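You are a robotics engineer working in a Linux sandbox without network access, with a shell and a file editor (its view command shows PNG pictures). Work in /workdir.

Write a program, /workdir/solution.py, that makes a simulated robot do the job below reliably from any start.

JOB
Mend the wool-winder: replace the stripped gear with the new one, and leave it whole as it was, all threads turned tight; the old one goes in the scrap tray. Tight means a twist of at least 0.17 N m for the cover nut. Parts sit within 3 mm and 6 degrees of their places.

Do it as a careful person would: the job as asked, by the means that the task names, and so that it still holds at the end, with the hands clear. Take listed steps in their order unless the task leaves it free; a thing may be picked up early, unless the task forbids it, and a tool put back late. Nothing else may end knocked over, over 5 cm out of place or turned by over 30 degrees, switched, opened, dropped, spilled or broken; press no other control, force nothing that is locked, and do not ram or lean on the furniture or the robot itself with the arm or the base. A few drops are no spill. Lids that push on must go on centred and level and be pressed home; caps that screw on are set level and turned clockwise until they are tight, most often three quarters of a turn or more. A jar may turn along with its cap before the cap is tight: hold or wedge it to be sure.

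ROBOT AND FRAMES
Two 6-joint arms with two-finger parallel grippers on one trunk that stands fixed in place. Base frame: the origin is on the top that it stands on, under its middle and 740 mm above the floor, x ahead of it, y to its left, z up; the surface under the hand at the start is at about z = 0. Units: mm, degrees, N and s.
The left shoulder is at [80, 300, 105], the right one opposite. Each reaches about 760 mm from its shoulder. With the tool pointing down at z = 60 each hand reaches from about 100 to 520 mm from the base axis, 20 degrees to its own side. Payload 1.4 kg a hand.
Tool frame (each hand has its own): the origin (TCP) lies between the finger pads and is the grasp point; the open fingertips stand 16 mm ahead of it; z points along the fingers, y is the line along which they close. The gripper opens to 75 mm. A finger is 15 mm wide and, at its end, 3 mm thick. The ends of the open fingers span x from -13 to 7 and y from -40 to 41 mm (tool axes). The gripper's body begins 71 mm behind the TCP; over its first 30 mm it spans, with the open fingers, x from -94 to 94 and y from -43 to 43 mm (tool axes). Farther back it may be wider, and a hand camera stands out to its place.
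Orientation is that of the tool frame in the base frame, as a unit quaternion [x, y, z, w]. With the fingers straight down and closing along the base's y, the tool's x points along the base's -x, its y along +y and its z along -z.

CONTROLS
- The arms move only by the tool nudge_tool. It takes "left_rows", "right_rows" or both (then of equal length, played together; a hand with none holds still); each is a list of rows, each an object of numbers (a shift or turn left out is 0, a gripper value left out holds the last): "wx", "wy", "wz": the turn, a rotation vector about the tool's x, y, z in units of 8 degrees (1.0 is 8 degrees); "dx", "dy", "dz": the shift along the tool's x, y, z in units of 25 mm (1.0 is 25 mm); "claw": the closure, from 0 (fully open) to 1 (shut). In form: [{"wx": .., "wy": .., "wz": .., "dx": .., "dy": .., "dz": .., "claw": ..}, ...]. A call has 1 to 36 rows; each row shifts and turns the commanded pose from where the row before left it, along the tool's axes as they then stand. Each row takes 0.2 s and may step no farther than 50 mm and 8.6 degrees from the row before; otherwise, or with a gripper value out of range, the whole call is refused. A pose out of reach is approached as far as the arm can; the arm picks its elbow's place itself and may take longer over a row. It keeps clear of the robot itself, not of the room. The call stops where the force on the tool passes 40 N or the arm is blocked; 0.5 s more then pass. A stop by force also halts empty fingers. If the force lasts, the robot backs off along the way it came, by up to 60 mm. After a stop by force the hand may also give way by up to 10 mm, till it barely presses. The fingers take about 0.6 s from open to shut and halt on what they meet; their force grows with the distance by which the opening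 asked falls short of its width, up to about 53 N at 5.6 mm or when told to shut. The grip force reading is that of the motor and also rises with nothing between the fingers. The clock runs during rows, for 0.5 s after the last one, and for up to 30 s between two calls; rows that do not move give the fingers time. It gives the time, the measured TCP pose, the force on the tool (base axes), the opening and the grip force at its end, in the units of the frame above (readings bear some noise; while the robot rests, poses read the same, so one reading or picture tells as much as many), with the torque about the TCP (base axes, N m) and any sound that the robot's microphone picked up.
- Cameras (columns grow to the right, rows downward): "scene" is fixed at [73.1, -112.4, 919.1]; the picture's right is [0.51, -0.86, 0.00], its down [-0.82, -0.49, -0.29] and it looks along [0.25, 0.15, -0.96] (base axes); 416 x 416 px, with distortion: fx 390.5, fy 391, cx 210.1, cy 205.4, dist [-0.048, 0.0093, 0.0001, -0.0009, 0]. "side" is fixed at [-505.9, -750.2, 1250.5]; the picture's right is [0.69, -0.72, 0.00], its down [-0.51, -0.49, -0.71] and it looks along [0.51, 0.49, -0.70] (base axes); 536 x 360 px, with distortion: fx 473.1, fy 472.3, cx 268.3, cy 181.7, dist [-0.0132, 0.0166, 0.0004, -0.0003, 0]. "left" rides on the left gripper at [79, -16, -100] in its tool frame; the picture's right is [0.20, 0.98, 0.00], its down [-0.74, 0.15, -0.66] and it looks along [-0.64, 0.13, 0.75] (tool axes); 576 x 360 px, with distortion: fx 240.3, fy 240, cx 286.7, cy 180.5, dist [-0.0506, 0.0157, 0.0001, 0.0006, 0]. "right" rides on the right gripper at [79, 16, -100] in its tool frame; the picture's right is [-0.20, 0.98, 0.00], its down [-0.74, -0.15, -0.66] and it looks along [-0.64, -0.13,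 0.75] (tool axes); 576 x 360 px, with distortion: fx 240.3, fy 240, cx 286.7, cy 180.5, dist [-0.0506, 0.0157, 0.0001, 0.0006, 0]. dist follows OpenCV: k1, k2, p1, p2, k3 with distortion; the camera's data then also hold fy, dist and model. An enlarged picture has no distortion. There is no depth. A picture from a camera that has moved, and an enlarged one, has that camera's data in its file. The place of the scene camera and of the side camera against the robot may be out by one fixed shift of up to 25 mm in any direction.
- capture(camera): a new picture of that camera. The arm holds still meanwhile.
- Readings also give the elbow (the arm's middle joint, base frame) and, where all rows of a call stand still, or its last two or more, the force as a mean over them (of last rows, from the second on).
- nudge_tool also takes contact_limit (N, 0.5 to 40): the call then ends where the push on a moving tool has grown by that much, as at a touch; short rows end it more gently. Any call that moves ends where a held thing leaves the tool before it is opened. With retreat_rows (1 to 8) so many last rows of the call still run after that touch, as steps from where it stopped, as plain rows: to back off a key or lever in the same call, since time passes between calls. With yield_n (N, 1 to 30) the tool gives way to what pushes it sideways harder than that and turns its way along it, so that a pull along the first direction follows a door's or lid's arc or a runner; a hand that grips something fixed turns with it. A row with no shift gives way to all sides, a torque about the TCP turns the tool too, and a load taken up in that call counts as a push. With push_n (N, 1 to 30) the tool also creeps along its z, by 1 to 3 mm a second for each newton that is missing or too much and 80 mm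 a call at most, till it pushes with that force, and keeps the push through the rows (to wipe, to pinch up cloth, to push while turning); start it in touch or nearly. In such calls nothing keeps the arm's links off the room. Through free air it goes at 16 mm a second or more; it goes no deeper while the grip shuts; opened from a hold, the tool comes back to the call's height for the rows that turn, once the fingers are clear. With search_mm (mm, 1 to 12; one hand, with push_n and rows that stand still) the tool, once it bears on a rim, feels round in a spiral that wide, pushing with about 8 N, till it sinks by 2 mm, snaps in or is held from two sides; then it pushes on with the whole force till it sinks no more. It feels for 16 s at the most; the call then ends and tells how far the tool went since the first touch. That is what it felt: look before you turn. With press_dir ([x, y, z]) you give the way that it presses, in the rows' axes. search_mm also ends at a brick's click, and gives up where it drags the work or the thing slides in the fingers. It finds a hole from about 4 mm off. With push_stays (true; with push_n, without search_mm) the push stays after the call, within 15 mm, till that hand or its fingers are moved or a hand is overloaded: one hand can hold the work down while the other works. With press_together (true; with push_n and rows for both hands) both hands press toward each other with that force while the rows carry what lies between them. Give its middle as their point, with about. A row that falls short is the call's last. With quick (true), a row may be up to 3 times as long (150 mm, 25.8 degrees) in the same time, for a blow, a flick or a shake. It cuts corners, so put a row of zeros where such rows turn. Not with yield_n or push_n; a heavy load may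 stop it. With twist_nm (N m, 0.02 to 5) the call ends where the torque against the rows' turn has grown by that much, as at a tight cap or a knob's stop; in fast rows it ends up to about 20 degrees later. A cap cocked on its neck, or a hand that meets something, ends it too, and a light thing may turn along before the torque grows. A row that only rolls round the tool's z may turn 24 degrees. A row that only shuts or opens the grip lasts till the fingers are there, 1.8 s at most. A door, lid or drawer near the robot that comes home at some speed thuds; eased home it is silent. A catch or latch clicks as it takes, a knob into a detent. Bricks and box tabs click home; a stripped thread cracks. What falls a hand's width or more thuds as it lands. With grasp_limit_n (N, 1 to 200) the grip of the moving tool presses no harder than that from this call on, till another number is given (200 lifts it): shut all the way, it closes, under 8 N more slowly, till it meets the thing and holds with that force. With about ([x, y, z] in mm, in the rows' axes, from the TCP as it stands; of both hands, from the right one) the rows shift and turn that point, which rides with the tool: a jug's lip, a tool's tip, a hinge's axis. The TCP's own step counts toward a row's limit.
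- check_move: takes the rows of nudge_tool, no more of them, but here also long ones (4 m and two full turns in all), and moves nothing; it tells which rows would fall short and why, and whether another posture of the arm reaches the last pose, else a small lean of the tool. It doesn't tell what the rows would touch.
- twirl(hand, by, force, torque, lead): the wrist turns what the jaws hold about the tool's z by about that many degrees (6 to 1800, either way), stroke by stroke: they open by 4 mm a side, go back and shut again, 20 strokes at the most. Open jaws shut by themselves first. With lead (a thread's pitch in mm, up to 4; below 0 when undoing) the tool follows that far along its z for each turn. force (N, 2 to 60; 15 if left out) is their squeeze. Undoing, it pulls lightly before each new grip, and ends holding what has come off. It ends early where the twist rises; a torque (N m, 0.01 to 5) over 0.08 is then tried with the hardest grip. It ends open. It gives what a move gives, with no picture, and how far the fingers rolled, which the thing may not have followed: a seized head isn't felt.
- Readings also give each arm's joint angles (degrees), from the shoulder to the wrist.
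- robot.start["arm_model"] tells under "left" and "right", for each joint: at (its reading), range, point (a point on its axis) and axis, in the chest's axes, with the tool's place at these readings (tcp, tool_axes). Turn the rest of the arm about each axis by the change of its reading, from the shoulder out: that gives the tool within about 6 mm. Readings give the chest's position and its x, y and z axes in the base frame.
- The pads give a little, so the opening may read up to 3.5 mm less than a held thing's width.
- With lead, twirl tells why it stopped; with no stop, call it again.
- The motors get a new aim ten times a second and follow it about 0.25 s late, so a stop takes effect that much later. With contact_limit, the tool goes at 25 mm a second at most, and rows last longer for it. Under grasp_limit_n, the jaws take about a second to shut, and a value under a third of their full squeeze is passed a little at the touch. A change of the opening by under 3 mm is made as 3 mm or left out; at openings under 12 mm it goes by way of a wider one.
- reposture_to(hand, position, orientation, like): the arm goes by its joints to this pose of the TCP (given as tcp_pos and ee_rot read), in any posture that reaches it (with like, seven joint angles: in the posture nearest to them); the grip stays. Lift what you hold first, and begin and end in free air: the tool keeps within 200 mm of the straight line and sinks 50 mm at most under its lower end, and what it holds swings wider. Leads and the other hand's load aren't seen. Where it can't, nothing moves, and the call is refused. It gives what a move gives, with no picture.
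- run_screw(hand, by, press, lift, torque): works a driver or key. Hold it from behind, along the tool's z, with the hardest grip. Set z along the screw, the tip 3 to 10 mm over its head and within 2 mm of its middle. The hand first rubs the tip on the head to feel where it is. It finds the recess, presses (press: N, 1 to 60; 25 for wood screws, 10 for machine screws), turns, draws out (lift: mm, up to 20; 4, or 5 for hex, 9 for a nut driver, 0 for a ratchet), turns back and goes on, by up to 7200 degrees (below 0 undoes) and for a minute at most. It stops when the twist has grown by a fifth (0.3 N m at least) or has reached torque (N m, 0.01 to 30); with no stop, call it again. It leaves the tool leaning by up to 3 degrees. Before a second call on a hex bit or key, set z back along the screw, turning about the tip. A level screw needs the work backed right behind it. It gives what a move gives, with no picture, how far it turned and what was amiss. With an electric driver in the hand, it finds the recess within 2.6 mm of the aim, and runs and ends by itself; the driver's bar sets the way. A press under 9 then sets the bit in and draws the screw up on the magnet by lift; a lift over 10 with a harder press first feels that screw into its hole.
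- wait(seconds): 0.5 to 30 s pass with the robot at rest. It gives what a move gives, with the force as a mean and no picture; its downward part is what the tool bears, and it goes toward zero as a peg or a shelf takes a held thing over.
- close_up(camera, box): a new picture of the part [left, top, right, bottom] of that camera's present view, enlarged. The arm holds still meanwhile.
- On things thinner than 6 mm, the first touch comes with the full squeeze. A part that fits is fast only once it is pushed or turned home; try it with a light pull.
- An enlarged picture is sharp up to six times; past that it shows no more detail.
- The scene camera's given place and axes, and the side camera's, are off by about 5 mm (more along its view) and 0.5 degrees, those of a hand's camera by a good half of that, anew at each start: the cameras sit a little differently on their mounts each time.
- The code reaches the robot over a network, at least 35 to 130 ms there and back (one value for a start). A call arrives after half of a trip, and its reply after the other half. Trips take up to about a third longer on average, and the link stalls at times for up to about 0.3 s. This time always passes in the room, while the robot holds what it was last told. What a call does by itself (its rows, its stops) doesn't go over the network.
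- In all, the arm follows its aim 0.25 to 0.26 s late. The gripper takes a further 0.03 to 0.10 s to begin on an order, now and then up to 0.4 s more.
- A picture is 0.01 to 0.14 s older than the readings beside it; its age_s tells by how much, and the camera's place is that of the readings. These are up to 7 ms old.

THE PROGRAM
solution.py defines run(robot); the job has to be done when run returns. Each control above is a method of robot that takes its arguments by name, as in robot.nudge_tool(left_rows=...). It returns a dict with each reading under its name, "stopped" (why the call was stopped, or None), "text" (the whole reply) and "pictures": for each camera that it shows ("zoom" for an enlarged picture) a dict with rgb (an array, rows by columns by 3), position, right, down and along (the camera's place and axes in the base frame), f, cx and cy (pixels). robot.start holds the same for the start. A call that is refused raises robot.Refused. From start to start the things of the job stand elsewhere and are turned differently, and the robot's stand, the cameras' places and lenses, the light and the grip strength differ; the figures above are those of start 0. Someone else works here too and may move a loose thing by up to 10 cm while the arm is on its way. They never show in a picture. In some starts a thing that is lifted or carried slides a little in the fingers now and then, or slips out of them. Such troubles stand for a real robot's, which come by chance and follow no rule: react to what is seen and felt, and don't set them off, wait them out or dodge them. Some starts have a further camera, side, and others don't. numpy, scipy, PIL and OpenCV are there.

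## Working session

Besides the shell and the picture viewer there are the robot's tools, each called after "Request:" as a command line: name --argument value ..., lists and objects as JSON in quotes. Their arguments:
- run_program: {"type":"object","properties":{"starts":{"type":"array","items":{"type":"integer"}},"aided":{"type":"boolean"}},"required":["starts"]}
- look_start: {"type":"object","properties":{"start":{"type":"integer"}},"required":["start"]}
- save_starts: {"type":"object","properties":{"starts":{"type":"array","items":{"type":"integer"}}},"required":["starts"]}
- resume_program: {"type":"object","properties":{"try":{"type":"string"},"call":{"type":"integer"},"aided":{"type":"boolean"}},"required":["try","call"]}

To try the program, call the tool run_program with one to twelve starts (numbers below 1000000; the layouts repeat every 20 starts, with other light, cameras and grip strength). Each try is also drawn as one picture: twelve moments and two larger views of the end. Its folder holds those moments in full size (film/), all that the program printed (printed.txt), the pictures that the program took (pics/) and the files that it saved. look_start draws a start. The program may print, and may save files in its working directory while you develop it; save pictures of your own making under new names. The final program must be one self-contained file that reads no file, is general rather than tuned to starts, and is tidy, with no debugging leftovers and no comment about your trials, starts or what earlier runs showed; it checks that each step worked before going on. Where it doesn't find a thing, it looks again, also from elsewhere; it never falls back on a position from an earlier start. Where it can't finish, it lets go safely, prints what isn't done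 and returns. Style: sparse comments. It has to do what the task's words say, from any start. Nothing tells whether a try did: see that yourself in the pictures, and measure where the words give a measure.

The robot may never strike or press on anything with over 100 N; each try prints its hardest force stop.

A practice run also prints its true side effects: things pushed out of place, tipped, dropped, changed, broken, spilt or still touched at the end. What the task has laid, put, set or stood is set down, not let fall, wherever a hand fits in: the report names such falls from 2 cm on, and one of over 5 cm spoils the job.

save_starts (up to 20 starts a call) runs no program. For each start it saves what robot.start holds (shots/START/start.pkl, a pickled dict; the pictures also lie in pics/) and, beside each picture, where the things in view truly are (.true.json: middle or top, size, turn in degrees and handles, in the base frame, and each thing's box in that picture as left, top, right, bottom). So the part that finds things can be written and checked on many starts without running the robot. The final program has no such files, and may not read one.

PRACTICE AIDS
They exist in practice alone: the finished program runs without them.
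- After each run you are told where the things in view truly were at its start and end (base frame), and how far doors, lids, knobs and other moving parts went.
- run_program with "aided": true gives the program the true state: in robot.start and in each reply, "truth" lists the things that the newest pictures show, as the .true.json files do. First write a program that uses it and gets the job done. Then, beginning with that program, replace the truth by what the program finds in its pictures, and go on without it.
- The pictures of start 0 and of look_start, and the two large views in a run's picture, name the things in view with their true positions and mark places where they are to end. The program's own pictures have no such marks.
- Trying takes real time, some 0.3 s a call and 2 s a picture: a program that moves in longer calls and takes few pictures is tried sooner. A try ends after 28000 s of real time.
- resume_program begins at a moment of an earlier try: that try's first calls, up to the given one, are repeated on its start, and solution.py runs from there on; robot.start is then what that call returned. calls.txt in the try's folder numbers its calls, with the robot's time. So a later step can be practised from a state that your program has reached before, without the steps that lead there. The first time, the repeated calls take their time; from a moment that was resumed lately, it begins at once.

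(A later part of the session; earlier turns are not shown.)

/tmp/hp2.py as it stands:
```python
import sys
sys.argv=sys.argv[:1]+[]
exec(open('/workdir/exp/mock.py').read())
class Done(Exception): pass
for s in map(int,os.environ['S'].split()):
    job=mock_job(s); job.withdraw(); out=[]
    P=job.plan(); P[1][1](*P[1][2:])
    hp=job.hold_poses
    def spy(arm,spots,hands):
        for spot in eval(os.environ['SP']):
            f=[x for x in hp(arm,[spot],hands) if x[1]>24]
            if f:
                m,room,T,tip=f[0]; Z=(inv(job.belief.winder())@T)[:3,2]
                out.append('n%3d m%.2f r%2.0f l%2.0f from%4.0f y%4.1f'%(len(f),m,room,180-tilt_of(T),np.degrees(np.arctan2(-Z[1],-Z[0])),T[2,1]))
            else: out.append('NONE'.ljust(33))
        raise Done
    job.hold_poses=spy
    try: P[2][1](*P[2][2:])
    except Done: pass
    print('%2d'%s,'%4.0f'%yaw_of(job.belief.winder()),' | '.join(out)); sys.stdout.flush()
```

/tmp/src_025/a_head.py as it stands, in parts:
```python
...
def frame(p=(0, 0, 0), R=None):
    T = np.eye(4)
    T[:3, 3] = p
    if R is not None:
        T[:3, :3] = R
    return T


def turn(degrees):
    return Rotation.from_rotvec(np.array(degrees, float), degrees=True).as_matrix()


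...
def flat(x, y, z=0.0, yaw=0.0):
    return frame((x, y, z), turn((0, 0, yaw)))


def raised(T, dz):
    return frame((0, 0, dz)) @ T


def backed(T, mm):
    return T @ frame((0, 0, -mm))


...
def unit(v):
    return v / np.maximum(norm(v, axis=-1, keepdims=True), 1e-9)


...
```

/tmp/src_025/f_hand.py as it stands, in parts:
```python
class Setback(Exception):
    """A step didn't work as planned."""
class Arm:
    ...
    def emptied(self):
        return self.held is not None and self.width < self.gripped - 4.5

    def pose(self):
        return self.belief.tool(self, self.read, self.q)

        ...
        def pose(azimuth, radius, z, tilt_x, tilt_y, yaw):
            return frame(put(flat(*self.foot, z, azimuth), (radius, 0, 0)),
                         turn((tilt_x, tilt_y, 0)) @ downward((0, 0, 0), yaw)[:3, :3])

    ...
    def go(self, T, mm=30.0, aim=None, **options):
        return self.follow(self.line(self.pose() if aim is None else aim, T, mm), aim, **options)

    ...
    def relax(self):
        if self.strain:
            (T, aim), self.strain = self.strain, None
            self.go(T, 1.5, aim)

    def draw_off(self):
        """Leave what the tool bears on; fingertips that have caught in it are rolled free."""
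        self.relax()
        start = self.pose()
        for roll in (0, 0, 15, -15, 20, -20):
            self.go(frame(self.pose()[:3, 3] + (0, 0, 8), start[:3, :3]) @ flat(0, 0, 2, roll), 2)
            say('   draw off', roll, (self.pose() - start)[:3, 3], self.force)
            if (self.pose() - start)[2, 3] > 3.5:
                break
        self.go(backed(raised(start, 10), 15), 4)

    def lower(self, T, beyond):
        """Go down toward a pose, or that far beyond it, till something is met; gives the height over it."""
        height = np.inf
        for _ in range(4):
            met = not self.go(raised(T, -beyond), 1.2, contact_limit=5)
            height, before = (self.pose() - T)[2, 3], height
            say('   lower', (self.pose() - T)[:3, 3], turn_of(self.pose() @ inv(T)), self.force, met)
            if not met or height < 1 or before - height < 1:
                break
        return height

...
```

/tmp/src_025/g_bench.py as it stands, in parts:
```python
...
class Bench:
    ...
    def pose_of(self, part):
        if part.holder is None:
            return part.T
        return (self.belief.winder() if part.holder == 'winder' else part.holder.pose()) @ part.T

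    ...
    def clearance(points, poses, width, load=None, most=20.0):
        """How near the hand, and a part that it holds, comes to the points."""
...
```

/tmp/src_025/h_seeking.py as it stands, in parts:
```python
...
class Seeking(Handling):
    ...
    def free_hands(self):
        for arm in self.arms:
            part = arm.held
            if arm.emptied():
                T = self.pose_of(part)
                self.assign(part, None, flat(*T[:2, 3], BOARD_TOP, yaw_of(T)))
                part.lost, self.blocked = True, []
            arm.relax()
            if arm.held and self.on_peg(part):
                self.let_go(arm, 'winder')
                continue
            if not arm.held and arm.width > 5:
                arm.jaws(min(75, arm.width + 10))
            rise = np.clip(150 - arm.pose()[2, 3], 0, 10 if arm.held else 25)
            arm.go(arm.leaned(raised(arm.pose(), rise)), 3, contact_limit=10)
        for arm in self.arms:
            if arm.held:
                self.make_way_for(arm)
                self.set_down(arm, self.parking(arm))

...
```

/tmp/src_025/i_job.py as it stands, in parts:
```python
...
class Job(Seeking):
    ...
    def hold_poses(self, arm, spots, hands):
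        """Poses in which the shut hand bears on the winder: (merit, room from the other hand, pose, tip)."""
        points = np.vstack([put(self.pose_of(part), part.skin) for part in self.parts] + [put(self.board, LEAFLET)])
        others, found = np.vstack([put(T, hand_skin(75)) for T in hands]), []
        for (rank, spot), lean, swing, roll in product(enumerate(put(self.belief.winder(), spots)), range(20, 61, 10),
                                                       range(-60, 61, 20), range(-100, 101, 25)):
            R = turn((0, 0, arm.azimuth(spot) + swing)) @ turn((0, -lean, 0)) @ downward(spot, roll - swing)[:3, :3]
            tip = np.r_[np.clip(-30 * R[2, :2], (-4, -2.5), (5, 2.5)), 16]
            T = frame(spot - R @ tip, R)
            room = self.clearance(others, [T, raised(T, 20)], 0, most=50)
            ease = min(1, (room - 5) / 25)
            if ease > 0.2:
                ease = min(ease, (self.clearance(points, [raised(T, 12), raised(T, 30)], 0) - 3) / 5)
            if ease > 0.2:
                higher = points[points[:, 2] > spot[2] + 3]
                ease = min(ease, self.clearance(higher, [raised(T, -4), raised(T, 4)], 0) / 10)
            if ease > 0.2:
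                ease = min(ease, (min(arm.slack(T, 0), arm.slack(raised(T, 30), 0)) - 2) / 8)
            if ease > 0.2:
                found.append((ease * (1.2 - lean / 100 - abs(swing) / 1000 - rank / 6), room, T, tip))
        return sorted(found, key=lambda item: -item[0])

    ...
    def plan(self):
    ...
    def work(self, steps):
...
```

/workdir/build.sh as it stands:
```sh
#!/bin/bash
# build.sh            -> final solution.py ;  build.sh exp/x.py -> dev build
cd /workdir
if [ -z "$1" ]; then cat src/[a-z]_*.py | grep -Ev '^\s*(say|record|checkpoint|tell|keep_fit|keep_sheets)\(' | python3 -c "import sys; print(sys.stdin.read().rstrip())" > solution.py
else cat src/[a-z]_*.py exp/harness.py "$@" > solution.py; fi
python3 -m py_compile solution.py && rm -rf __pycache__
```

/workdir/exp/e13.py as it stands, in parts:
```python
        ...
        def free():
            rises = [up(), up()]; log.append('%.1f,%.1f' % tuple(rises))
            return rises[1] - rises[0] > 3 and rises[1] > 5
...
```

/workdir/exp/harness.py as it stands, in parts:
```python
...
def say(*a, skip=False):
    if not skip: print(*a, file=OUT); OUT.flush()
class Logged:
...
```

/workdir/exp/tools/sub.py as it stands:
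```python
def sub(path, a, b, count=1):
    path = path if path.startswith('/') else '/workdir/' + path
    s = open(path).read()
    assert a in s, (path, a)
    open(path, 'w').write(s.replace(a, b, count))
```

```bash
cd /workdir && cat /tmp/sub.py; python3 - <<'E'
exec(open('/tmp/sub.py').read())
sub('src/i_job.py', '''        """Poses in which the shut hand bears on the winder: (merit, room from the other hand, pose, tip)."""
''', '''        """Poses in which the shut hand bears on the winder: (merit, room from the other hand, pose, tip).

        Those with one finger right under the other are left out: its thin end would dig in.
        """
''')
sub('src/i_job.py', '''            ease = min(1, (room - 5) / 25)
            if ease > 0.2:
                ease = min(ease, (self.clearance(points, [raised(T, 12)''', '''            ease = min(1, (room - 5) / 25, (0.72 - abs(R[2, 1])) * 12)
            if ease > 0.2:
                ease = min(ease, (self.clearance(points, [raised(T, 12)''')
E
export OMP_NUM_THREADS=1; (S="0 1 2 3 4 5 6 7 8 9" SP="[(47,0,NUT_FOOT),(76,0,NUT_FOOT+18)]" python3 /tmp/hp2.py > /tmp/o1.txt 2>&1 &  S="10 11 12 13 14 15 16 17 18 19" SP="[(47,0,NUT_FOOT),(76,0,NUT_FOOT+18)]" python3 /tmp/hp2.py > /tmp/o2.txt 2>&1; wait; cat /tmp/o1.txt /tmp/o2.txt); cat runs/026_start*/dev.txt | grep TRIAL | awk '{print}' | sed 's/\[\[.*//' | sort -k3,3n -k5,5n | cut -c1-170 | grep -v "lean 40" | head -110
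```

```text
def sub(path, a, b, count=1):
    path = path if path.startswith('/') else '/workdir/' + path
    s = open(path).read()
    assert a in s, (path, a)
    open(path, 'w').write(s.replace(a, b, count))
 0  -67 NONE                              | n 14 m0.72 r29 l40 from -21 y 0.4
 1 -125 n  2 m0.32 r25 l60 from  71 y 0.3 | n 44 m0.80 r32 l40 from  12 y-0.6
 2 -100 NONE                              | n 10 m0.67 r27 l40 from  -4 y-0.6
 3  -87 NONE                              | n  6 m0.54 r28 l60 from -40 y 0.4
 4  -68 NONE                              | n 17 m0.78 r28 l30 from  -4 y 0.4
 5  -73 NONE                              | n 17 m0.76 r33 l40 from  -9 y 0.4
 6  -54 NONE                              | n  7 m0.63 r29 l50 from -39 y 0.5
 7  -87 NONE                              | n 13 m0.86 r30 l30 from   2 y 0.5
 8  -75 NONE                              | n  8 m0.66 r32 l50 from -34 y 0.5
 9  -89 NONE                              | n  8 m0.60 r24 l40 from  -8 y-0.6
10  -58 NONE                              | n 17 m0.74 r30 l40 from -10 y 0.4
11 -124 n  4 m0.35 r25 l60 from  68 y-0.2 | n 45 m0.80 r31 l40 from   9 y-0.6
12  -90 NONE                              | n  6 m0.56 r28 l60 from -34 y 0.4
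13  -92 NONE                              | n  9 m0.78 r30 l40 from   2 y-0.6
14 -130 NONE                              | n 18 m0.78 r29 l40 from   8 y-0.6
15  -79 NONE                              | n  5 m0.56 r28 l60 from -36 y 0.4
16  -67 NONE                              | n  7 m0.64 r29 l50 from -42 y 0.5
17 -102 NONE                              | n 10 m0.76 r29 l40 from   1 y-0.6
18 -117 NONE                              | n 19 m0.71 r28 l40 from -23 y-0.6
19  -93 NONE                              | n 10 m0.58 r27 l50 from -44 y 0.6
TRIAL lean 50 roll -100 swing -20 dir [-0.12  0.77] off [ 4.22 -1.57] at [ 0.62 -0.3   0.05] sank -11.1  1.2,5.8 
TRIAL lean 50 roll -100 swing -20 dir [-0.12  0.77] off [4.22 3.87] at [ 1.26  6.82 -0.22] sank -11.4 STUCK 1.4,2.0 roll+ 3.0,3.7 upright 40.9,47.7 
TRIAL lean 50 roll -100 swing -20 dir [-0.12  0.77] off [4.34 1.4 ] at [ 1.92  6.29 -1.2 ] sank -10.8  1.5,6.9 
TRIAL lean 50 roll -100 swing -20 dir [-0.12  0.78] off [-0.45 -2.89] at [-5.45  0.86  1.82] sank -9.9  4.6,11.6 
TRIAL lean 50 roll -100 swing -20 dir [-0.12  0.78] off [-4.65 -0.31] at [-9.02  3.67  0.03] sank -10.1  1.3,6.0 
TRIAL lean 50 roll -100 swing -20 dir [-0.13  0.77] off [-1.49 -3.4 ] at [-2.27  1.3  -0.31] sank -10.5  1.3,6.9 
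TRIAL lean 50 roll -100 swing 0 dir [0.13 0.77] off [3.81 0.98] at [2.76 6.5  0.43] sank -11.3  1.3,5.6 
TRIAL lean 50 roll -100 swing 0 dir [0.14 0.77] off [ 3.74 -3.65] at [ 2.57  1.16 -0.13] sank -10.9  1.0,7.4 
TRIAL lean 50 roll -100 swing 0 dir [0.14 0.77] off [ 4.45 -2.54] at [ 2.25  4.01 -0.3 ] sank -9.8  1.1,5.9 
TRIAL lean 50 roll -100 swing 0 dir [0.14 0.77] off [-3.5   4.03] at [-4.43  8.36 -0.64] sank -9.7  1.8,5.9 
TRIAL lean 50 roll -100 swing 0 dir [0.14 0.78] off [-1.84  2.85] at [-4.95  6.72  1.49] sank -9.8  5.9,13.5 
TRIAL lean 50 roll -100 swing 0 dir [0.14 0.78] off [-4.71 -4.01] at [-9.51  0.78  2.24] sank -9.3  4.1,11.7 
TRIAL lean 50 roll -100 swing 20 dir [0.39 0.69] off [-2.23 -1.45] at [-4.04  3.01  0.58] sank -8.3 STUCK 1.2,4.2 roll- 16.9,23.2 
TRIAL lean 50 roll -100 swing 20 dir [0.39 0.69] off [-3.87 -4.63] at [-6.09 -0.76  0.37] sank -7.4 STUCK 1.3,4.7 yaw- 18.7,24.0 
TRIAL lean 50 roll -75 swing -20 dir [-0.43  0.65] off [-3.29  4.35] at [-7.26  9.44 -1.01] sank -10.5  2.1,7.9 
TRIAL lean 50 roll -75 swing -20 dir [-0.44  0.65] off [ 2.42 -2.08] at [-1.06 -0.84  0.2 ] sank -10.6  0.8,5.4 
TRIAL lean 50 roll -75 swing -20 dir [-0.44  0.65] off [1.25 1.46] at [-1.02  8.31 -0.28] sank -8.5  1.9,6.1 
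TRIAL lean 50 roll -75 swing -20 dir [-0.44  0.65] off [4.23 0.77] at [-1.67  6.37  0.89] sank -9.9  1.5,5.3 
TRIAL lean 50 roll -50 swing -20 dir [-0.67  0.4 ] off [ 0.85 -0.56] at [-4.62  1.95  0.16] sank -8.0  1.1,6.0 
TRIAL lean 50 roll -50 swing -20 dir [-0.67  0.4 ] off [ 1.63 -2.42] at [-3.14 -0.04 -0.01] sank -8.9  1.1,6.7 
TRIAL lean 50 roll -50 swing -20 dir [-0.67  0.4 ] off [-3.15 -2.35] at [-10.5   -0.88  -0.52] sank -7.8  3.3,8.4 
TRIAL lean 50 roll -50 swing -20 dir [-0.67  0.4 ] off [2.94 1.79] at [-1.88  3.83  0.36] sank -9.0  1.2,6.4 
TRIAL lean 50 roll -50 swing -20 dir [-0.68  0.4 ] off [2.7  1.57] at [-6.02  4.82  0.19] sank -9.1  1.3,5.5 
TRIAL lean 50 roll -50 swing -20 dir [-0.68  0.41] off [ 1.22 -2.18] at [-3.7   0.21  0.4 ] sank -10.7  1.0,5.4 
TRIAL lean 50 roll -50 swing 0 dir [-0.5   0.61] off [-3.24  1.58] at [-9.29  5.91 -0.4 ] sank -7.6  1.7,6.1 
TRIAL lean 50 roll -50 swing 0 dir [-0.5   0.61] off [-3.77 -3.01] at [-6.58  2.84  0.08] sank -10.8 STUCK 0.6,3.8 upright 17.8,23.7 
TRIAL lean 50 roll -50 swing 0 dir [-0.5  0.6] off [-4.62 -4.02] at [-8.54 -5.44 -2.24] sank -10.1  3.7,10.5 
TRIAL lean 50 roll -50 swing 0 dir [-0.51  0.61] off [-1.25 -1.5 ] at [-7.74  4.15  0.55] sank -9.8 STUCK 1.5,4.2 upright 18.9,24.8 
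TRIAL lean 50 roll 75 swing -20 dir [ 0.05 -0.79] off [ 1.04 -1.47] at [-3.63  1.29 -0.38] sank -8.2  6.6,14.8 
TRIAL lean 50 roll 75 swing -20 dir [ 0.06 -0.78] off [ 4.31 -4.7 ] at [ 1.74 -3.51 -0.45] sank -8.4 STUCK 1.5,1.7 roll+ 14.2,20.0 
TRIAL lean 50 roll 75 swing -20 dir [ 0.06 -0.78] off [-0.62  4.46] at [-4.54  8.76 -0.4 ] sank -9.1  1.1,6.9 
TRIAL lean 50 roll 75 swing -20 dir [ 0.06 -0.78] off [4.91 3.76] at [-0.83  6.09 -0.34] sank -8.2 STUCK 1.0,2.0 yaw- 3.3,4.0 flatter 6.3,10.9 
TRIAL lean 50 roll 75 swing -20 dir [ 0.06 -0.79] off [4.86 1.14] at [-0.14  2.5   1.96] sank -1.5 STUCK 1.2,2.2 upright 21.7,28.6 
TRIAL lean 50 roll 75 swing -20 dir [ 0.07 -0.77] off [-0.76 -2.32] at [-4.09 -1.23  1.28] sank -1.2 STUCK 1.4,2.1 yaw- 3.5,4.2 roll+ 5.4,15.8 
TRIAL lean 50 roll 75 swing -20 dir [ 0.07 -0.78] off [1.47 4.49] at [-0.63  5.68  0.19] sank -6.9 STUCK 1.7,0.9 upright 22.1,29.1 
TRIAL lean 50 roll 75 swing 0 dir [-0.2  -0.77] off [ 2.77 -0.72] at [-4.38  1.19  2.54] sank -2.4 STUCK 1.4,2.4 roll+ 19.3,26.1 
TRIAL lean 50 roll 75 swing 20 dir [-0.44 -0.64] off [-4.95  3.56] at [-10.88   5.36  -1.27] sank -10.3  1.9,7.7 
TRIAL lean 50 roll 75 swing 20 dir [-0.44 -0.65] off [-1.88  2.44] at [-3.63  8.54 -0.13] sank -9.4  2.4,5.6 
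TRIAL lean 50 roll 75 swing 20 dir [-0.44 -0.65] off [0.48 1.2 ] at [-6.56  5.29  0.02] sank -9.7  2.2,5.4 
TRIAL lean 50 roll 100 swing -20 dir [ 0.38 -0.68] off [ 0.38 -3.79] at [-3.32 -2.41  0.44] sank -8.9  1.0,5.8 
TRIAL lean 50 roll 100 swing -20 dir [ 0.38 -0.68] off [-2.62 -4.26] at [-6.44 -2.39  0.71] sank -15.3  1.6,16.1 
TRIAL lean 50 roll 100 swing -20 dir [ 0.38 -0.68] off [-4.82 -2.24] at [-8.55 -0.79 -0.12] sank -9.6  2.9,9.7 
TRIAL lean 50 roll 100 swing -20 dir [ 0.38 -0.68] off [2.17 1.89] at [-1.91  3.11 -0.06] sank -8.8 STUCK 1.5,4.3 roll+ 18.2,23.9 
TRIAL lean 50 roll 100 swing -20 dir [ 0.38 -0.69] off [ 1.54 -3.39] at [-3.16 -2.96  0.09] sank -8.4  1.2,6.0 
TRIAL lean 50 roll 100 swing -20 dir [ 0.38 -0.69] off [-0.36 -3.8 ] at [-3.73 -1.48  0.63] sank -9.1  1.6,5.5 
TRIAL lean 50 roll 100 swing -20 dir [ 0.38 -0.69] off [-1.01  0.26] at [-4.31  3.92  0.97] sank -9.9 STUCK 1.3,4.5 yaw- 16.7,24.2 
TRIAL lean 50 roll 100 swing -20 dir [ 0.38 -0.69] off [-2.57  4.04] at [-7.52  4.99 -0.02] sank -9.2  2.5,5.6 
TRIAL lean 50 roll 100 swing -20 dir [ 0.38 -0.69] off [1.07 1.64] at [-3.73  3.98  0.55] sank -9.1 STUCK 1.6,4.8 yaw- 17.6,23.9 
TRIAL lean 50 roll 100 swing -20 dir [ 0.38 -0.69] off [2.43 0.85] at [1.48 4.87 0.98] sank -9.8 STUCK 1.3,4.4 flatter 15.7,22.4 
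TRIAL lean 50 roll 100 swing -20 dir [ 0.39 -0.67] off [2.06 0.1 ] at [1.02 1.75 0.52] sank -9.2 STUCK 1.3,4.6 roll- 18.0,23.6 
TRIAL lean 50 roll 100 swing -20 dir [ 0.39 -0.68] off [ 1.34 -1.9 ] at [-0.17  0.02  2.67] sank -7.9  5.7,11.9 
TRIAL lean 50 roll 100 swing -20 dir [ 0.39 -0.68] off [ 3.55 -2.1 ] at [-1.33  0.06 -0.55] sank -8.7 STUCK 1.1,4.7 flatter 15.7,22.8 
TRIAL lean 50 roll 100 swing -20 dir [ 0.39 -0.68] off [-1.01  0.89] at [-1.63  4.78  0.61] sank -10.2 STUCK 1.2,4.3 roll+ 16.7,23.7 
TRIAL lean 50 roll 100 swing -20 dir [ 0.39 -0.68] off [-3.85 -3.2 ] at [-5.78 -1.98  2.03] sank -6.8  6.1,12.4 
TRIAL lean 50 roll 100 swing -20 dir [ 0.39 -0.68] off [0.35 2.24] at [-0.57  5.89  0.1 ] sank -8.2  1.7,7.0 
TRIAL lean 50 roll 100 swing -20 dir [ 0.39 -0.69] off [-2.24 -3.79] at [-7.54 -1.49  3.5 ] sank -8.6  5.5,11.9 
TRIAL lean 50 roll 100 swing -20 dir [ 0.39 -0.69] off [-2.52  0.99] at [-5.93  1.6   0.72] sank -8.4 STUCK 1.4,4.8 upright 19.0,26.1 
TRIAL lean 50 roll 100 swing -20 dir [ 0.39 -0.69] off [-2.79  2.23] at [-7.21  4.82  2.39] sank -6.1  5.6,12.6 
TRIAL lean 50 roll 100 swing -20 dir [ 0.39 -0.69] off [-3.83  1.54] at [-8.61  2.51 -0.19] sank -9.3  1.7,5.4 
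TRIAL lean 50 roll 100 swing -20 dir [ 0.39 -0.69] off [2.3  2.16] at [-2.28  5.35  3.86] sank -8.9  5.2,11.7 
TRIAL lean 50 roll 100 swing -20 dir [ 0.39 -0.69] off [4.57 3.67] at [0.66 5.6  1.68] sank -6.4  5.7,12.1 
TRIAL lean 50 roll 100 swing 0 dir [ 0.13 -0.77] off [ 0.44 -4.19] at [-3.89 -1.8  -0.95] sank -10.9 STUCK 1.5,2.1 yaw+ 2.5,3.2 roll- 41.1,48.0 
TRIAL lean 50 roll 100 swing 0 dir [ 0.13 -0.77] off [ 1.52 -1.59] at [-0.52  2.57 -0.39] sank -10.4  1.3,6.4 
TRIAL lean 50 roll 100 swing 0 dir [ 0.13 -0.77] off [-2.38 -1.67] at [-5.05 -0.57 -0.7 ] sank -9.1  0.7,5.7 
TRIAL lean 50 roll 100 swing 0 dir [ 0.13 -0.77] off [-3.64 -4.74] at [-7.53 -2.71  0.57] sank -10.1  1.3,6.8 
TRIAL lean 50 roll 100 swing 0 dir [ 0.13 -0.77] off [-4.46 -2.47] at [-7.94 -1.71 -1.38] sank -10.1  1.8,7.6 
TRIAL lean 50 roll 100 swing 0 dir [ 0.13 -0.77] off [1.71 2.05] at [-2.64  2.49  0.55] sank -10.8 STUCK 1.4,2.1 upright 21.1,28.2 
TRIAL lean 50 roll 100 swing 0 dir [ 0.13 -0.78] off [ 0.63 -3.34] at [-5.38 -2.68  2.15] sank -8.5 STUCK 1.2,1.6 yaw- 2.7,3.4 yaw+ 4.6,11.8 
TRIAL lean 50 roll 100 swing 0 dir [ 0.13 -0.78] off [ 3.34 -3.67] at [-0.63 -2.42  1.31] sank -8.0  4.8,12.2 
TRIAL lean 50 roll 100 swing 0 dir [ 0.13 -0.78] off [4.18 0.64] at [-0.43  3.49  0.68] sank -12.3 STUCK 1.4,2.4 roll+ 18.5,26.6 
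TRIAL lean 50 roll 100 swing 0 dir [ 0.14 -0.77] off [ 0.4  -1.22] at [-3.01  1.14  0.26] sank -11.2 STUCK 1.2,1.4 flatter 2.5,2.7 roll- 36.7,42.9 
TRIAL lean 50 roll 100 swing 0 dir [ 0.14 -0.77] off [ 1.8  -0.34] at [-2.7   0.33  1.26] sank -11.6 STUCK 1.3,1.6 roll- 18.7,25.0 
TRIAL lean 50 roll 100 swing 0 dir [ 0.14 -0.77] off [-1.58  1.97] at [-4.88  5.01  0.04] sank -10.4 STUCK 1.4,1.7 flatter 2.6,3.3 upright 36.5,43.8 
TRIAL lean 50 roll 100 swing 0 dir [ 0.14 -0.77] off [-1.79  4.71] at [-7.62  5.15 -0.11] sank -9.6  1.2,6.1 
TRIAL lean 50 roll 100 swing 0 dir [ 0.14 -0.77] off [-1.88 -4.54] at [-7.66 -4.39  0.27] sank -11.2  1.5,7.1 
TRIAL lean 50 roll 100 swing 0 dir [ 0.14 -0.77] off [-2.59  1.03] at [-6.68  2.51 -0.04] sank -9.9 STUCK 0.9,1.5 yaw+ 2.1,2.8 flatter 3.9,7.4 
TRIAL lean 50 roll 100 swing 0 dir [ 0.14 -0.77] off [-2.79 -4.78] at [-4.09 -0.36  0.33] sank -11.5 STUCK 1.2,1.5 yaw+ 1.1,1.8 upright 38.6,46.8 
TRIAL lean 50 roll 100 swing 0 dir [ 0.14 -0.77] off [-3.83 -4.71] at [-9.22 -3.23 -0.47] sank -9.5  2.4,8.9 
TRIAL lean 50 roll 100 swing 0 dir [ 0.14 -0.77] off [0.73 1.09] at [-4.05  2.87  0.23] sank -8.8  1.8,7.2 
TRIAL lean 50 roll 100 swing 0 dir [ 0.14 -0.77] off [2.65 3.12] at [-2.21  5.36 -0.24] sank -10.9 STUCK 1.3,1.9 roll- 20.9,28.0 
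TRIAL lean 50 roll 100 swing 0 dir [ 0.14 -0.78] off [ 1.64 -3.21] at [-4.03  1.    1.11] sank -9.4 STUCK 1.5,1.9 upright 29.6,35.9 
TRIAL lean 50 roll 100 swing 0 dir [ 0.14 -0.78] off [-1.07 -3.27] at [-6.23 -1.59 -0.1 ] sank -9.8  1.4,5.1 
TRIAL lean 50 roll 100 swing 0 dir [ 0.14 -0.78] off [-1.64 -2.29] at [-6.62  1.13  2.1 ] sank -11.1 STUCK 1.2,1.9 yaw+ 2.8,2.9 roll- 47.7,53.5 
TRIAL lean 50 roll 100 swing 20 dir [-0.11 -0.78] off [ 3.49 -3.12] at [-2.28  1.23  1.9 ] sank -10.5  5.3,11.8 
TRIAL lean 50 roll 100 swing 20 dir [-0.12 -0.77] off [-0.1   2.39] at [-6.74  4.54  0.5 ] sank -12.1 STUCK 1.4,4.5 roll+ 18.0,25.1 
TRIAL lean 50 roll 100 swing 20 dir [-0.12 -0.77] off [-1.07 -0.29] at [-6.89  1.32  1.2 ] sank -9.7  5.3,11.4 
TRIAL lean 50 roll 100 swing 20 dir [-0.12 -0.77] off [4.63 0.34] at [-0.37  1.56  1.12] sank -9.9  0.9,5.0 
TRIAL lean 50 roll 100 swing 20 dir [-0.12 -0.78] off [ 1.51 -3.77] at [-4.12 -2.31 -0.57] sank -11.1  1.3,5.4 
TRIAL lean 50 roll 100 swing 20 dir [-0.12 -0.78] off [ 2.35 -4.39] at [-3.01  0.26  2.72] sank -10.4  6.0,13.3 
TRIAL lean 50 roll 100 swing 20 dir [-0.12 -0.78] off [ 3.19 -1.23] at [-3.71 -0.24  2.28] sank -11.5  4.3,11.2 
TRIAL lean 50 roll 100 swing 20 dir [-0.12 -0.78] off [4.14 2.76] at [-1.13  3.99  0.42] sank -11.4  0.8,6.8 
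TRIAL lean 50 roll 100 swing 20 dir [-0.13 -0.77] off [ 0.47 -1.6 ] at [-0.86  3.27  0.04] sank -10.1  1.2,6.0 
TRIAL lean 50 roll 100 swing 20 dir [-0.13 -0.77] off [ 3.   -0.15] at [-1.6   0.86  0.98] sank -11.0  1.2,5.3 
TRIAL lean 50 roll 100 swing 20 dir [-0.13 -0.77] off [-0.67 -0.88] at [-4.35  0.3   0.19] sank -10.8  1.7,6.7 
TRIAL lean 50 roll 100 swing 20 dir [-0.13 -0.77] off [-4.49 -2.44] at [-9.88 -1.62 -0.64] sank -10.7  1.7,5.5 
TRIAL lean 50 roll 100 swing 20 dir [-0.13 -0.77] off [-4.97 -4.45] at [-9.06 -1.92 -0.18] sank -9.7  2.5,7.8 
TRIAL lean 50 roll 100 swing 20 dir [-0.13 -0.78] off [1.62 1.45] at [-4.39  2.4   0.58] sank -9.7  5.6,12.4 
```

```bash
cd /workdir && python3 - <<'E'
exec(open('/tmp/sub.py').read())
s=open('src/f_hand.py').read()
a=s.index('    def draw_off'); b=s.index('    def lower')
s=s[:a]+'''    def draw_off(self):
        """Leave what the fingertips bear on; if they have caught in it, they are rolled and tipped free."""
        self.relax()
        for roll, lean in ((15, 0), (0, 12), (-20, 0), (0, 12), (20, 0)):
            start = self.pose()
            for _ in range(3):
                self.go(frame(self.pose()[:3, 3] + (0, 0, 8), start[:3, :3]) @ flat(0, 0, 2), 2)
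                say('   draw off', roll, lean, (self.pose() - start)[:3, 3], self.force)
                if (self.pose() - start)[2, 3] > 7:
                    return self.go(backed(self.pose(), 15), 4)
            tip = backed(self.pose(), -16)
            rock = turn(lean * unit(np.cross(tip[:3, 2], (0, 0, -1))) + roll * np.sign(tip[2, 1]) * tip[:3, 2])
            self.go(backed(frame(tip[:3, 3] + (0, 0, 7), rock @ tip[:3, :3]), 14), 2)
        raise Setback('the fingertips have caught in the winder')

'''+s[b:]
open('src/f_hand.py','w').write(s)
sub('src/h_seeking.py','''            part = arm.held
            if arm.emptied():
                T = self.pose_of(part)''','''            part = arm.held
            if arm.strain and not part:
                arm.draw_off()
            if arm.emptied():
                T = self.pose_of(part)''')
E
cat exp/e12.py; cat exp/hybrid.py | head -40; cat > exp/e14.py <<'E'


# practice only: the first three steps
def run(robot):
    job = Job(Logged(robot))
    job.work(job.plan()[:3])
E
bash /tmp/dry.sh "2 9 12" "3 15 19"
```

```text
def run(robot):
    job = hybrid(robot, '020_start129', 94, 136)
    s = job.plan()[2]
    job.attempt(s[1], s[2:], job.recover, 1)

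import glob
from PIL import Image
def load_log(run):
    L = []
    with open(f'/workdir/runs/{run}/log.pkl', 'rb') as f:
        while True:
            try: L.append(pickle.load(f))
            except EOFError: break
    files = sorted(glob.glob(f'/workdir/runs/{run}/pics/*.png'), key=lambda f: int(f.split('/')[-1].split('_')[0]))
    todo = [l for l in L[1:] if l['rep']['pictures']]
    later = [f for f in files if not f.split('/')[-1].startswith('000_')]
    if not 0 <= len(later) - len(todo) <= 1: print('pictures', len(later), 'calls', len(todo))
    for l, f in zip(todo, later[-len(todo):] if len(later) > len(todo) else later): l['file'] = f
    return L
def with_rgb(run, l):
    for c, p in l['rep'].get('pictures', {}).items():
        if 'rgb' not in p: p['rgb'] = np.array(Image.open(l.get('file') or '/workdir/runs/%s/pics/000_%s.png' % (run, c)).convert('RGB'))
    return l['rep']
class Replay:
    """gives the logged replies in order"""
    Refused = RuntimeError
    def __init__(s, run, n=0):
        s.run, s.L, s.n, s.t = run, {l['n']: l for l in load_log(run)}, n, 0
        s.start = with_rgb(run, s.L[0]) if 0 in s.L else None
    def __getattr__(s, name):
        def call(**kw):
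            s.n += 1; l = s.L[s.n]; assert l['name'] == name, (s.n, l['name'], name)
            s.last = with_rgb(s.run, l); return s.last
        return call
def replay(run, n): return restore(run, n, Replay(run, n))
class Clumsy(Job): pass
class Hybrid:
    """logged replies up to call m, then the live robot"""
    def __init__(s, robot, run, n, m):
        s.live, s.old, s.m, s.start, s.Refused = robot, Replay(run, n), m, robot.start, robot.Refused
    def __getattr__(s, name):
        return getattr(s.old if s.old.n < s.m else s.live, name)
def hybrid(robot, run, n, m): return resumed(Hybrid(robot, run, n, m), run, n)
2 calls 512 t 1038 cpu 25 cone(226,244) wheel(418,264) nut(323,290) nut(212,124) cover(379,61) gear(269,-69) gear(196,-122)
    high {'conec': 84, 'wheelh': 68, 'nutc': 68, 'coverc': 109, 'gears': 106, 'gearn': 107} foot 151
9 calls 512 t 1042 cpu 27 cone(360,12) wheel(364,468) nut(253,388) nut(277,39) cover(368,228) gear(227,-19) gear(166,-118)
    high {'conec': 107, 'wheelh': 76, 'nutc': 94, 'coverc': 70, 'gears': 107, 'gearn': 107} foot 191
     take the hand whee hands 7
     take the hand whee right clearance 1.5 at (278.5 128.6 77.4 yaw 163.0 tilt 40.0)(278.7 129.7 83.1 yaw 163.0 tilt 40.0)['cover nut']
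12 calls 491 t 1023 cpu 26 cone(232,386) wheel(328,388) nut(257,327) nut(334,4) cover(247,182) gear(250,14) gear(352,-218)
    high {'conec': 92, 'wheelh': 76, 'nutc': 102, 'coverc': 70, 'gears': 67, 'gearn': 68} foot 167
     take the cone off right clearance 1.4 at (325.2 66.6 35.1 yaw -20.4 tilt 40.0)(325.8 67.6 40.8 yaw -20.4 tilt 40.0)['base']
3 calls 548 t 1066 cpu 26 cone(231,314) wheel(397,260) nut(314,287) nut(404,104) cover(223,98) gear(217,-70) gear(237,-188)
    high {'conec': 92, 'wheelh': 68, 'nutc': 68, 'coverc': 70, 'gears': 67, 'gearn': 68} foot 146
     take the cone off right clearance 1.5 at (298.4 -18.5 35.1 yaw -24.6 tilt 40.0)(299.2 -17.7 40.8 yaw -24.6 tilt 40.0)['base']
15 calls 668 t 1151 cpu 26 cone(355,-5) wheel(201,396) nut(363,296) nut(380,201) cover(308,197) gear(236,-35) gear(371,-324)
    high {'conec': 107, 'wheelh': 76, 'nutc': 68, 'coverc': 70, 'gears': 107, 'gearn': 107} foot 123
     take the cone off right clearance 1.4 at (238.0 44.1 35.1 yaw -11.7 tilt 40.0)(238.5 45.2 40.8 yaw -11.7 tilt 40.0)['base']
19 calls 576 t 1088 cpu 26 cone(361,248) wheel(264,282) nut(422,189) nut(423,93) cover(255,102) gear(246,-54) gear(172,7)
    high {'conec': 99, 'wheelh': 76, 'nutc': 70, 'coverc': 70, 'gears': 67, 'gearn': 68} foot 178
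```

```bash
cd /workdir && ./build.sh exp/hybrid.py exp/e12.py && sed -i 's/, (0.72 - abs(R\[2, 1\])) \* 12)/)/' solution.py && grep -n "room - 5" solution.py
```

```text
1802:            ease = min(1, (room - 5) / 25)
```

Request:
resume_program --try "020_start129" --call 136 --aided true

```text
start 129: the program ran to its end; ended at 254 s after 18 calls; force stops 0; side effects: none; picture: runs/027_start129/film.png
truly, at the start (base frame, mm): winder base middle [281.0, 212.0, 52.0], turned -89.0 degrees; gear cover middle [281.0, 227.0, 48.0], turned -89.0 degrees; drive gear middle [280.0, 264.0, 38.0], turned -89.0 degrees; new gear middle [264.0, -209.0, 15.0], turned -101.0 degrees; cover nut middle [279.0, 318.0, 53.0], turned -89.0 degrees; cover nut middle [282.0, 136.0, 53.0], turned -89.0 degrees; hand wheel middle [280.0, 264.0, 65.0], turned -89.0 degrees; winding cone middle [281.0, 189.0, 84.0], turned -78.0 degrees; stripped gear middle [281.0, 219.0, 29.0], turned -81.0 degrees; scrap top [166.0, -118.0, 10.0], turned -113.0 degrees; winder leaflet middle [580.0, 130.0, 133.0], turned -90.0 degrees; project board middle [313.0, 38.0, 3.0], turned -92.0 degrees; scrap tray middle [166.0, -118.0, 17.0], turned -113.0 degrees; project board middle [520.0, 130.0, -207.0], turned -90.0 degrees
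truly, at the end (base frame, mm): winder base middle [278.0, 205.0, 52.0], turned -90.0 degrees; gear cover middle [278.0, 220.0, 48.0], turned -90.0 degrees; drive gear middle [278.0, 257.0, 38.0], turned -90.0 degrees; new gear middle [264.0, -209.0, 15.0], turned -101.0 degrees; spindle gear middle [278.0, 182.0, 38.0], turned -79.0 degrees; cover nut middle [278.0, 311.0, 53.0], turned -90.0 degrees; cover nut middle [278.0, 129.0, 53.0], turned -88.0 degrees; hand wheel middle [363.0, 470.0, 19.0], turned -89.0 degrees; winding cone middle [361.0, 12.0, 44.0], turned -77.0 degrees; stripped gear middle [278.0, 212.0, 29.0], turned -83.0 degrees; scrap top [166.0, -118.0, 10.0], turned -113.0 degrees; winder leaflet middle [580.0, 130.0, 133.0], turned -90.0 degrees; scrap tray middle [166.0, -118.0, 17.0], turned -113.0 degrees; project board middle [313.0, 39.0, 3.0], turned -92.0 degrees
```

```bash
cd /workdir && grep -E "draw off|hold |SETBACK|\[1[0-9][0-9]\]" runs/027_start129/dev.txt | cut -c1-170; ./build.sh exp/e14.py
```

```text
   hold 29.817312227719412 (281.8 125.0 75.1 yaw 162.9 tilt 50.0) [76.   0.  62.4]
      [114] stopped in row 12 (right hand): the force on the tool changed by as much as was asked; the commanded pose now  heard=None
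      [134]  heard=pop
   draw off 15 0 [0.38 0.03 1.27] [ 1.2  3.4 -2.6]
   draw off 15 0 [-1.04 -2.85  1.93] [ 1.7  2.5 -2.9]
   draw off 15 0 [-1.96 -5.14  2.51] [ 1.1  4.5 -4.2]
   draw off 0 12 [ 2.5   3.75 12.16] [-0.4  0.5 -0.8]
      [150] stopped in row 12 (left hand): the force on the tool changed by as much as was asked; the commanded pose now l heard=None
```

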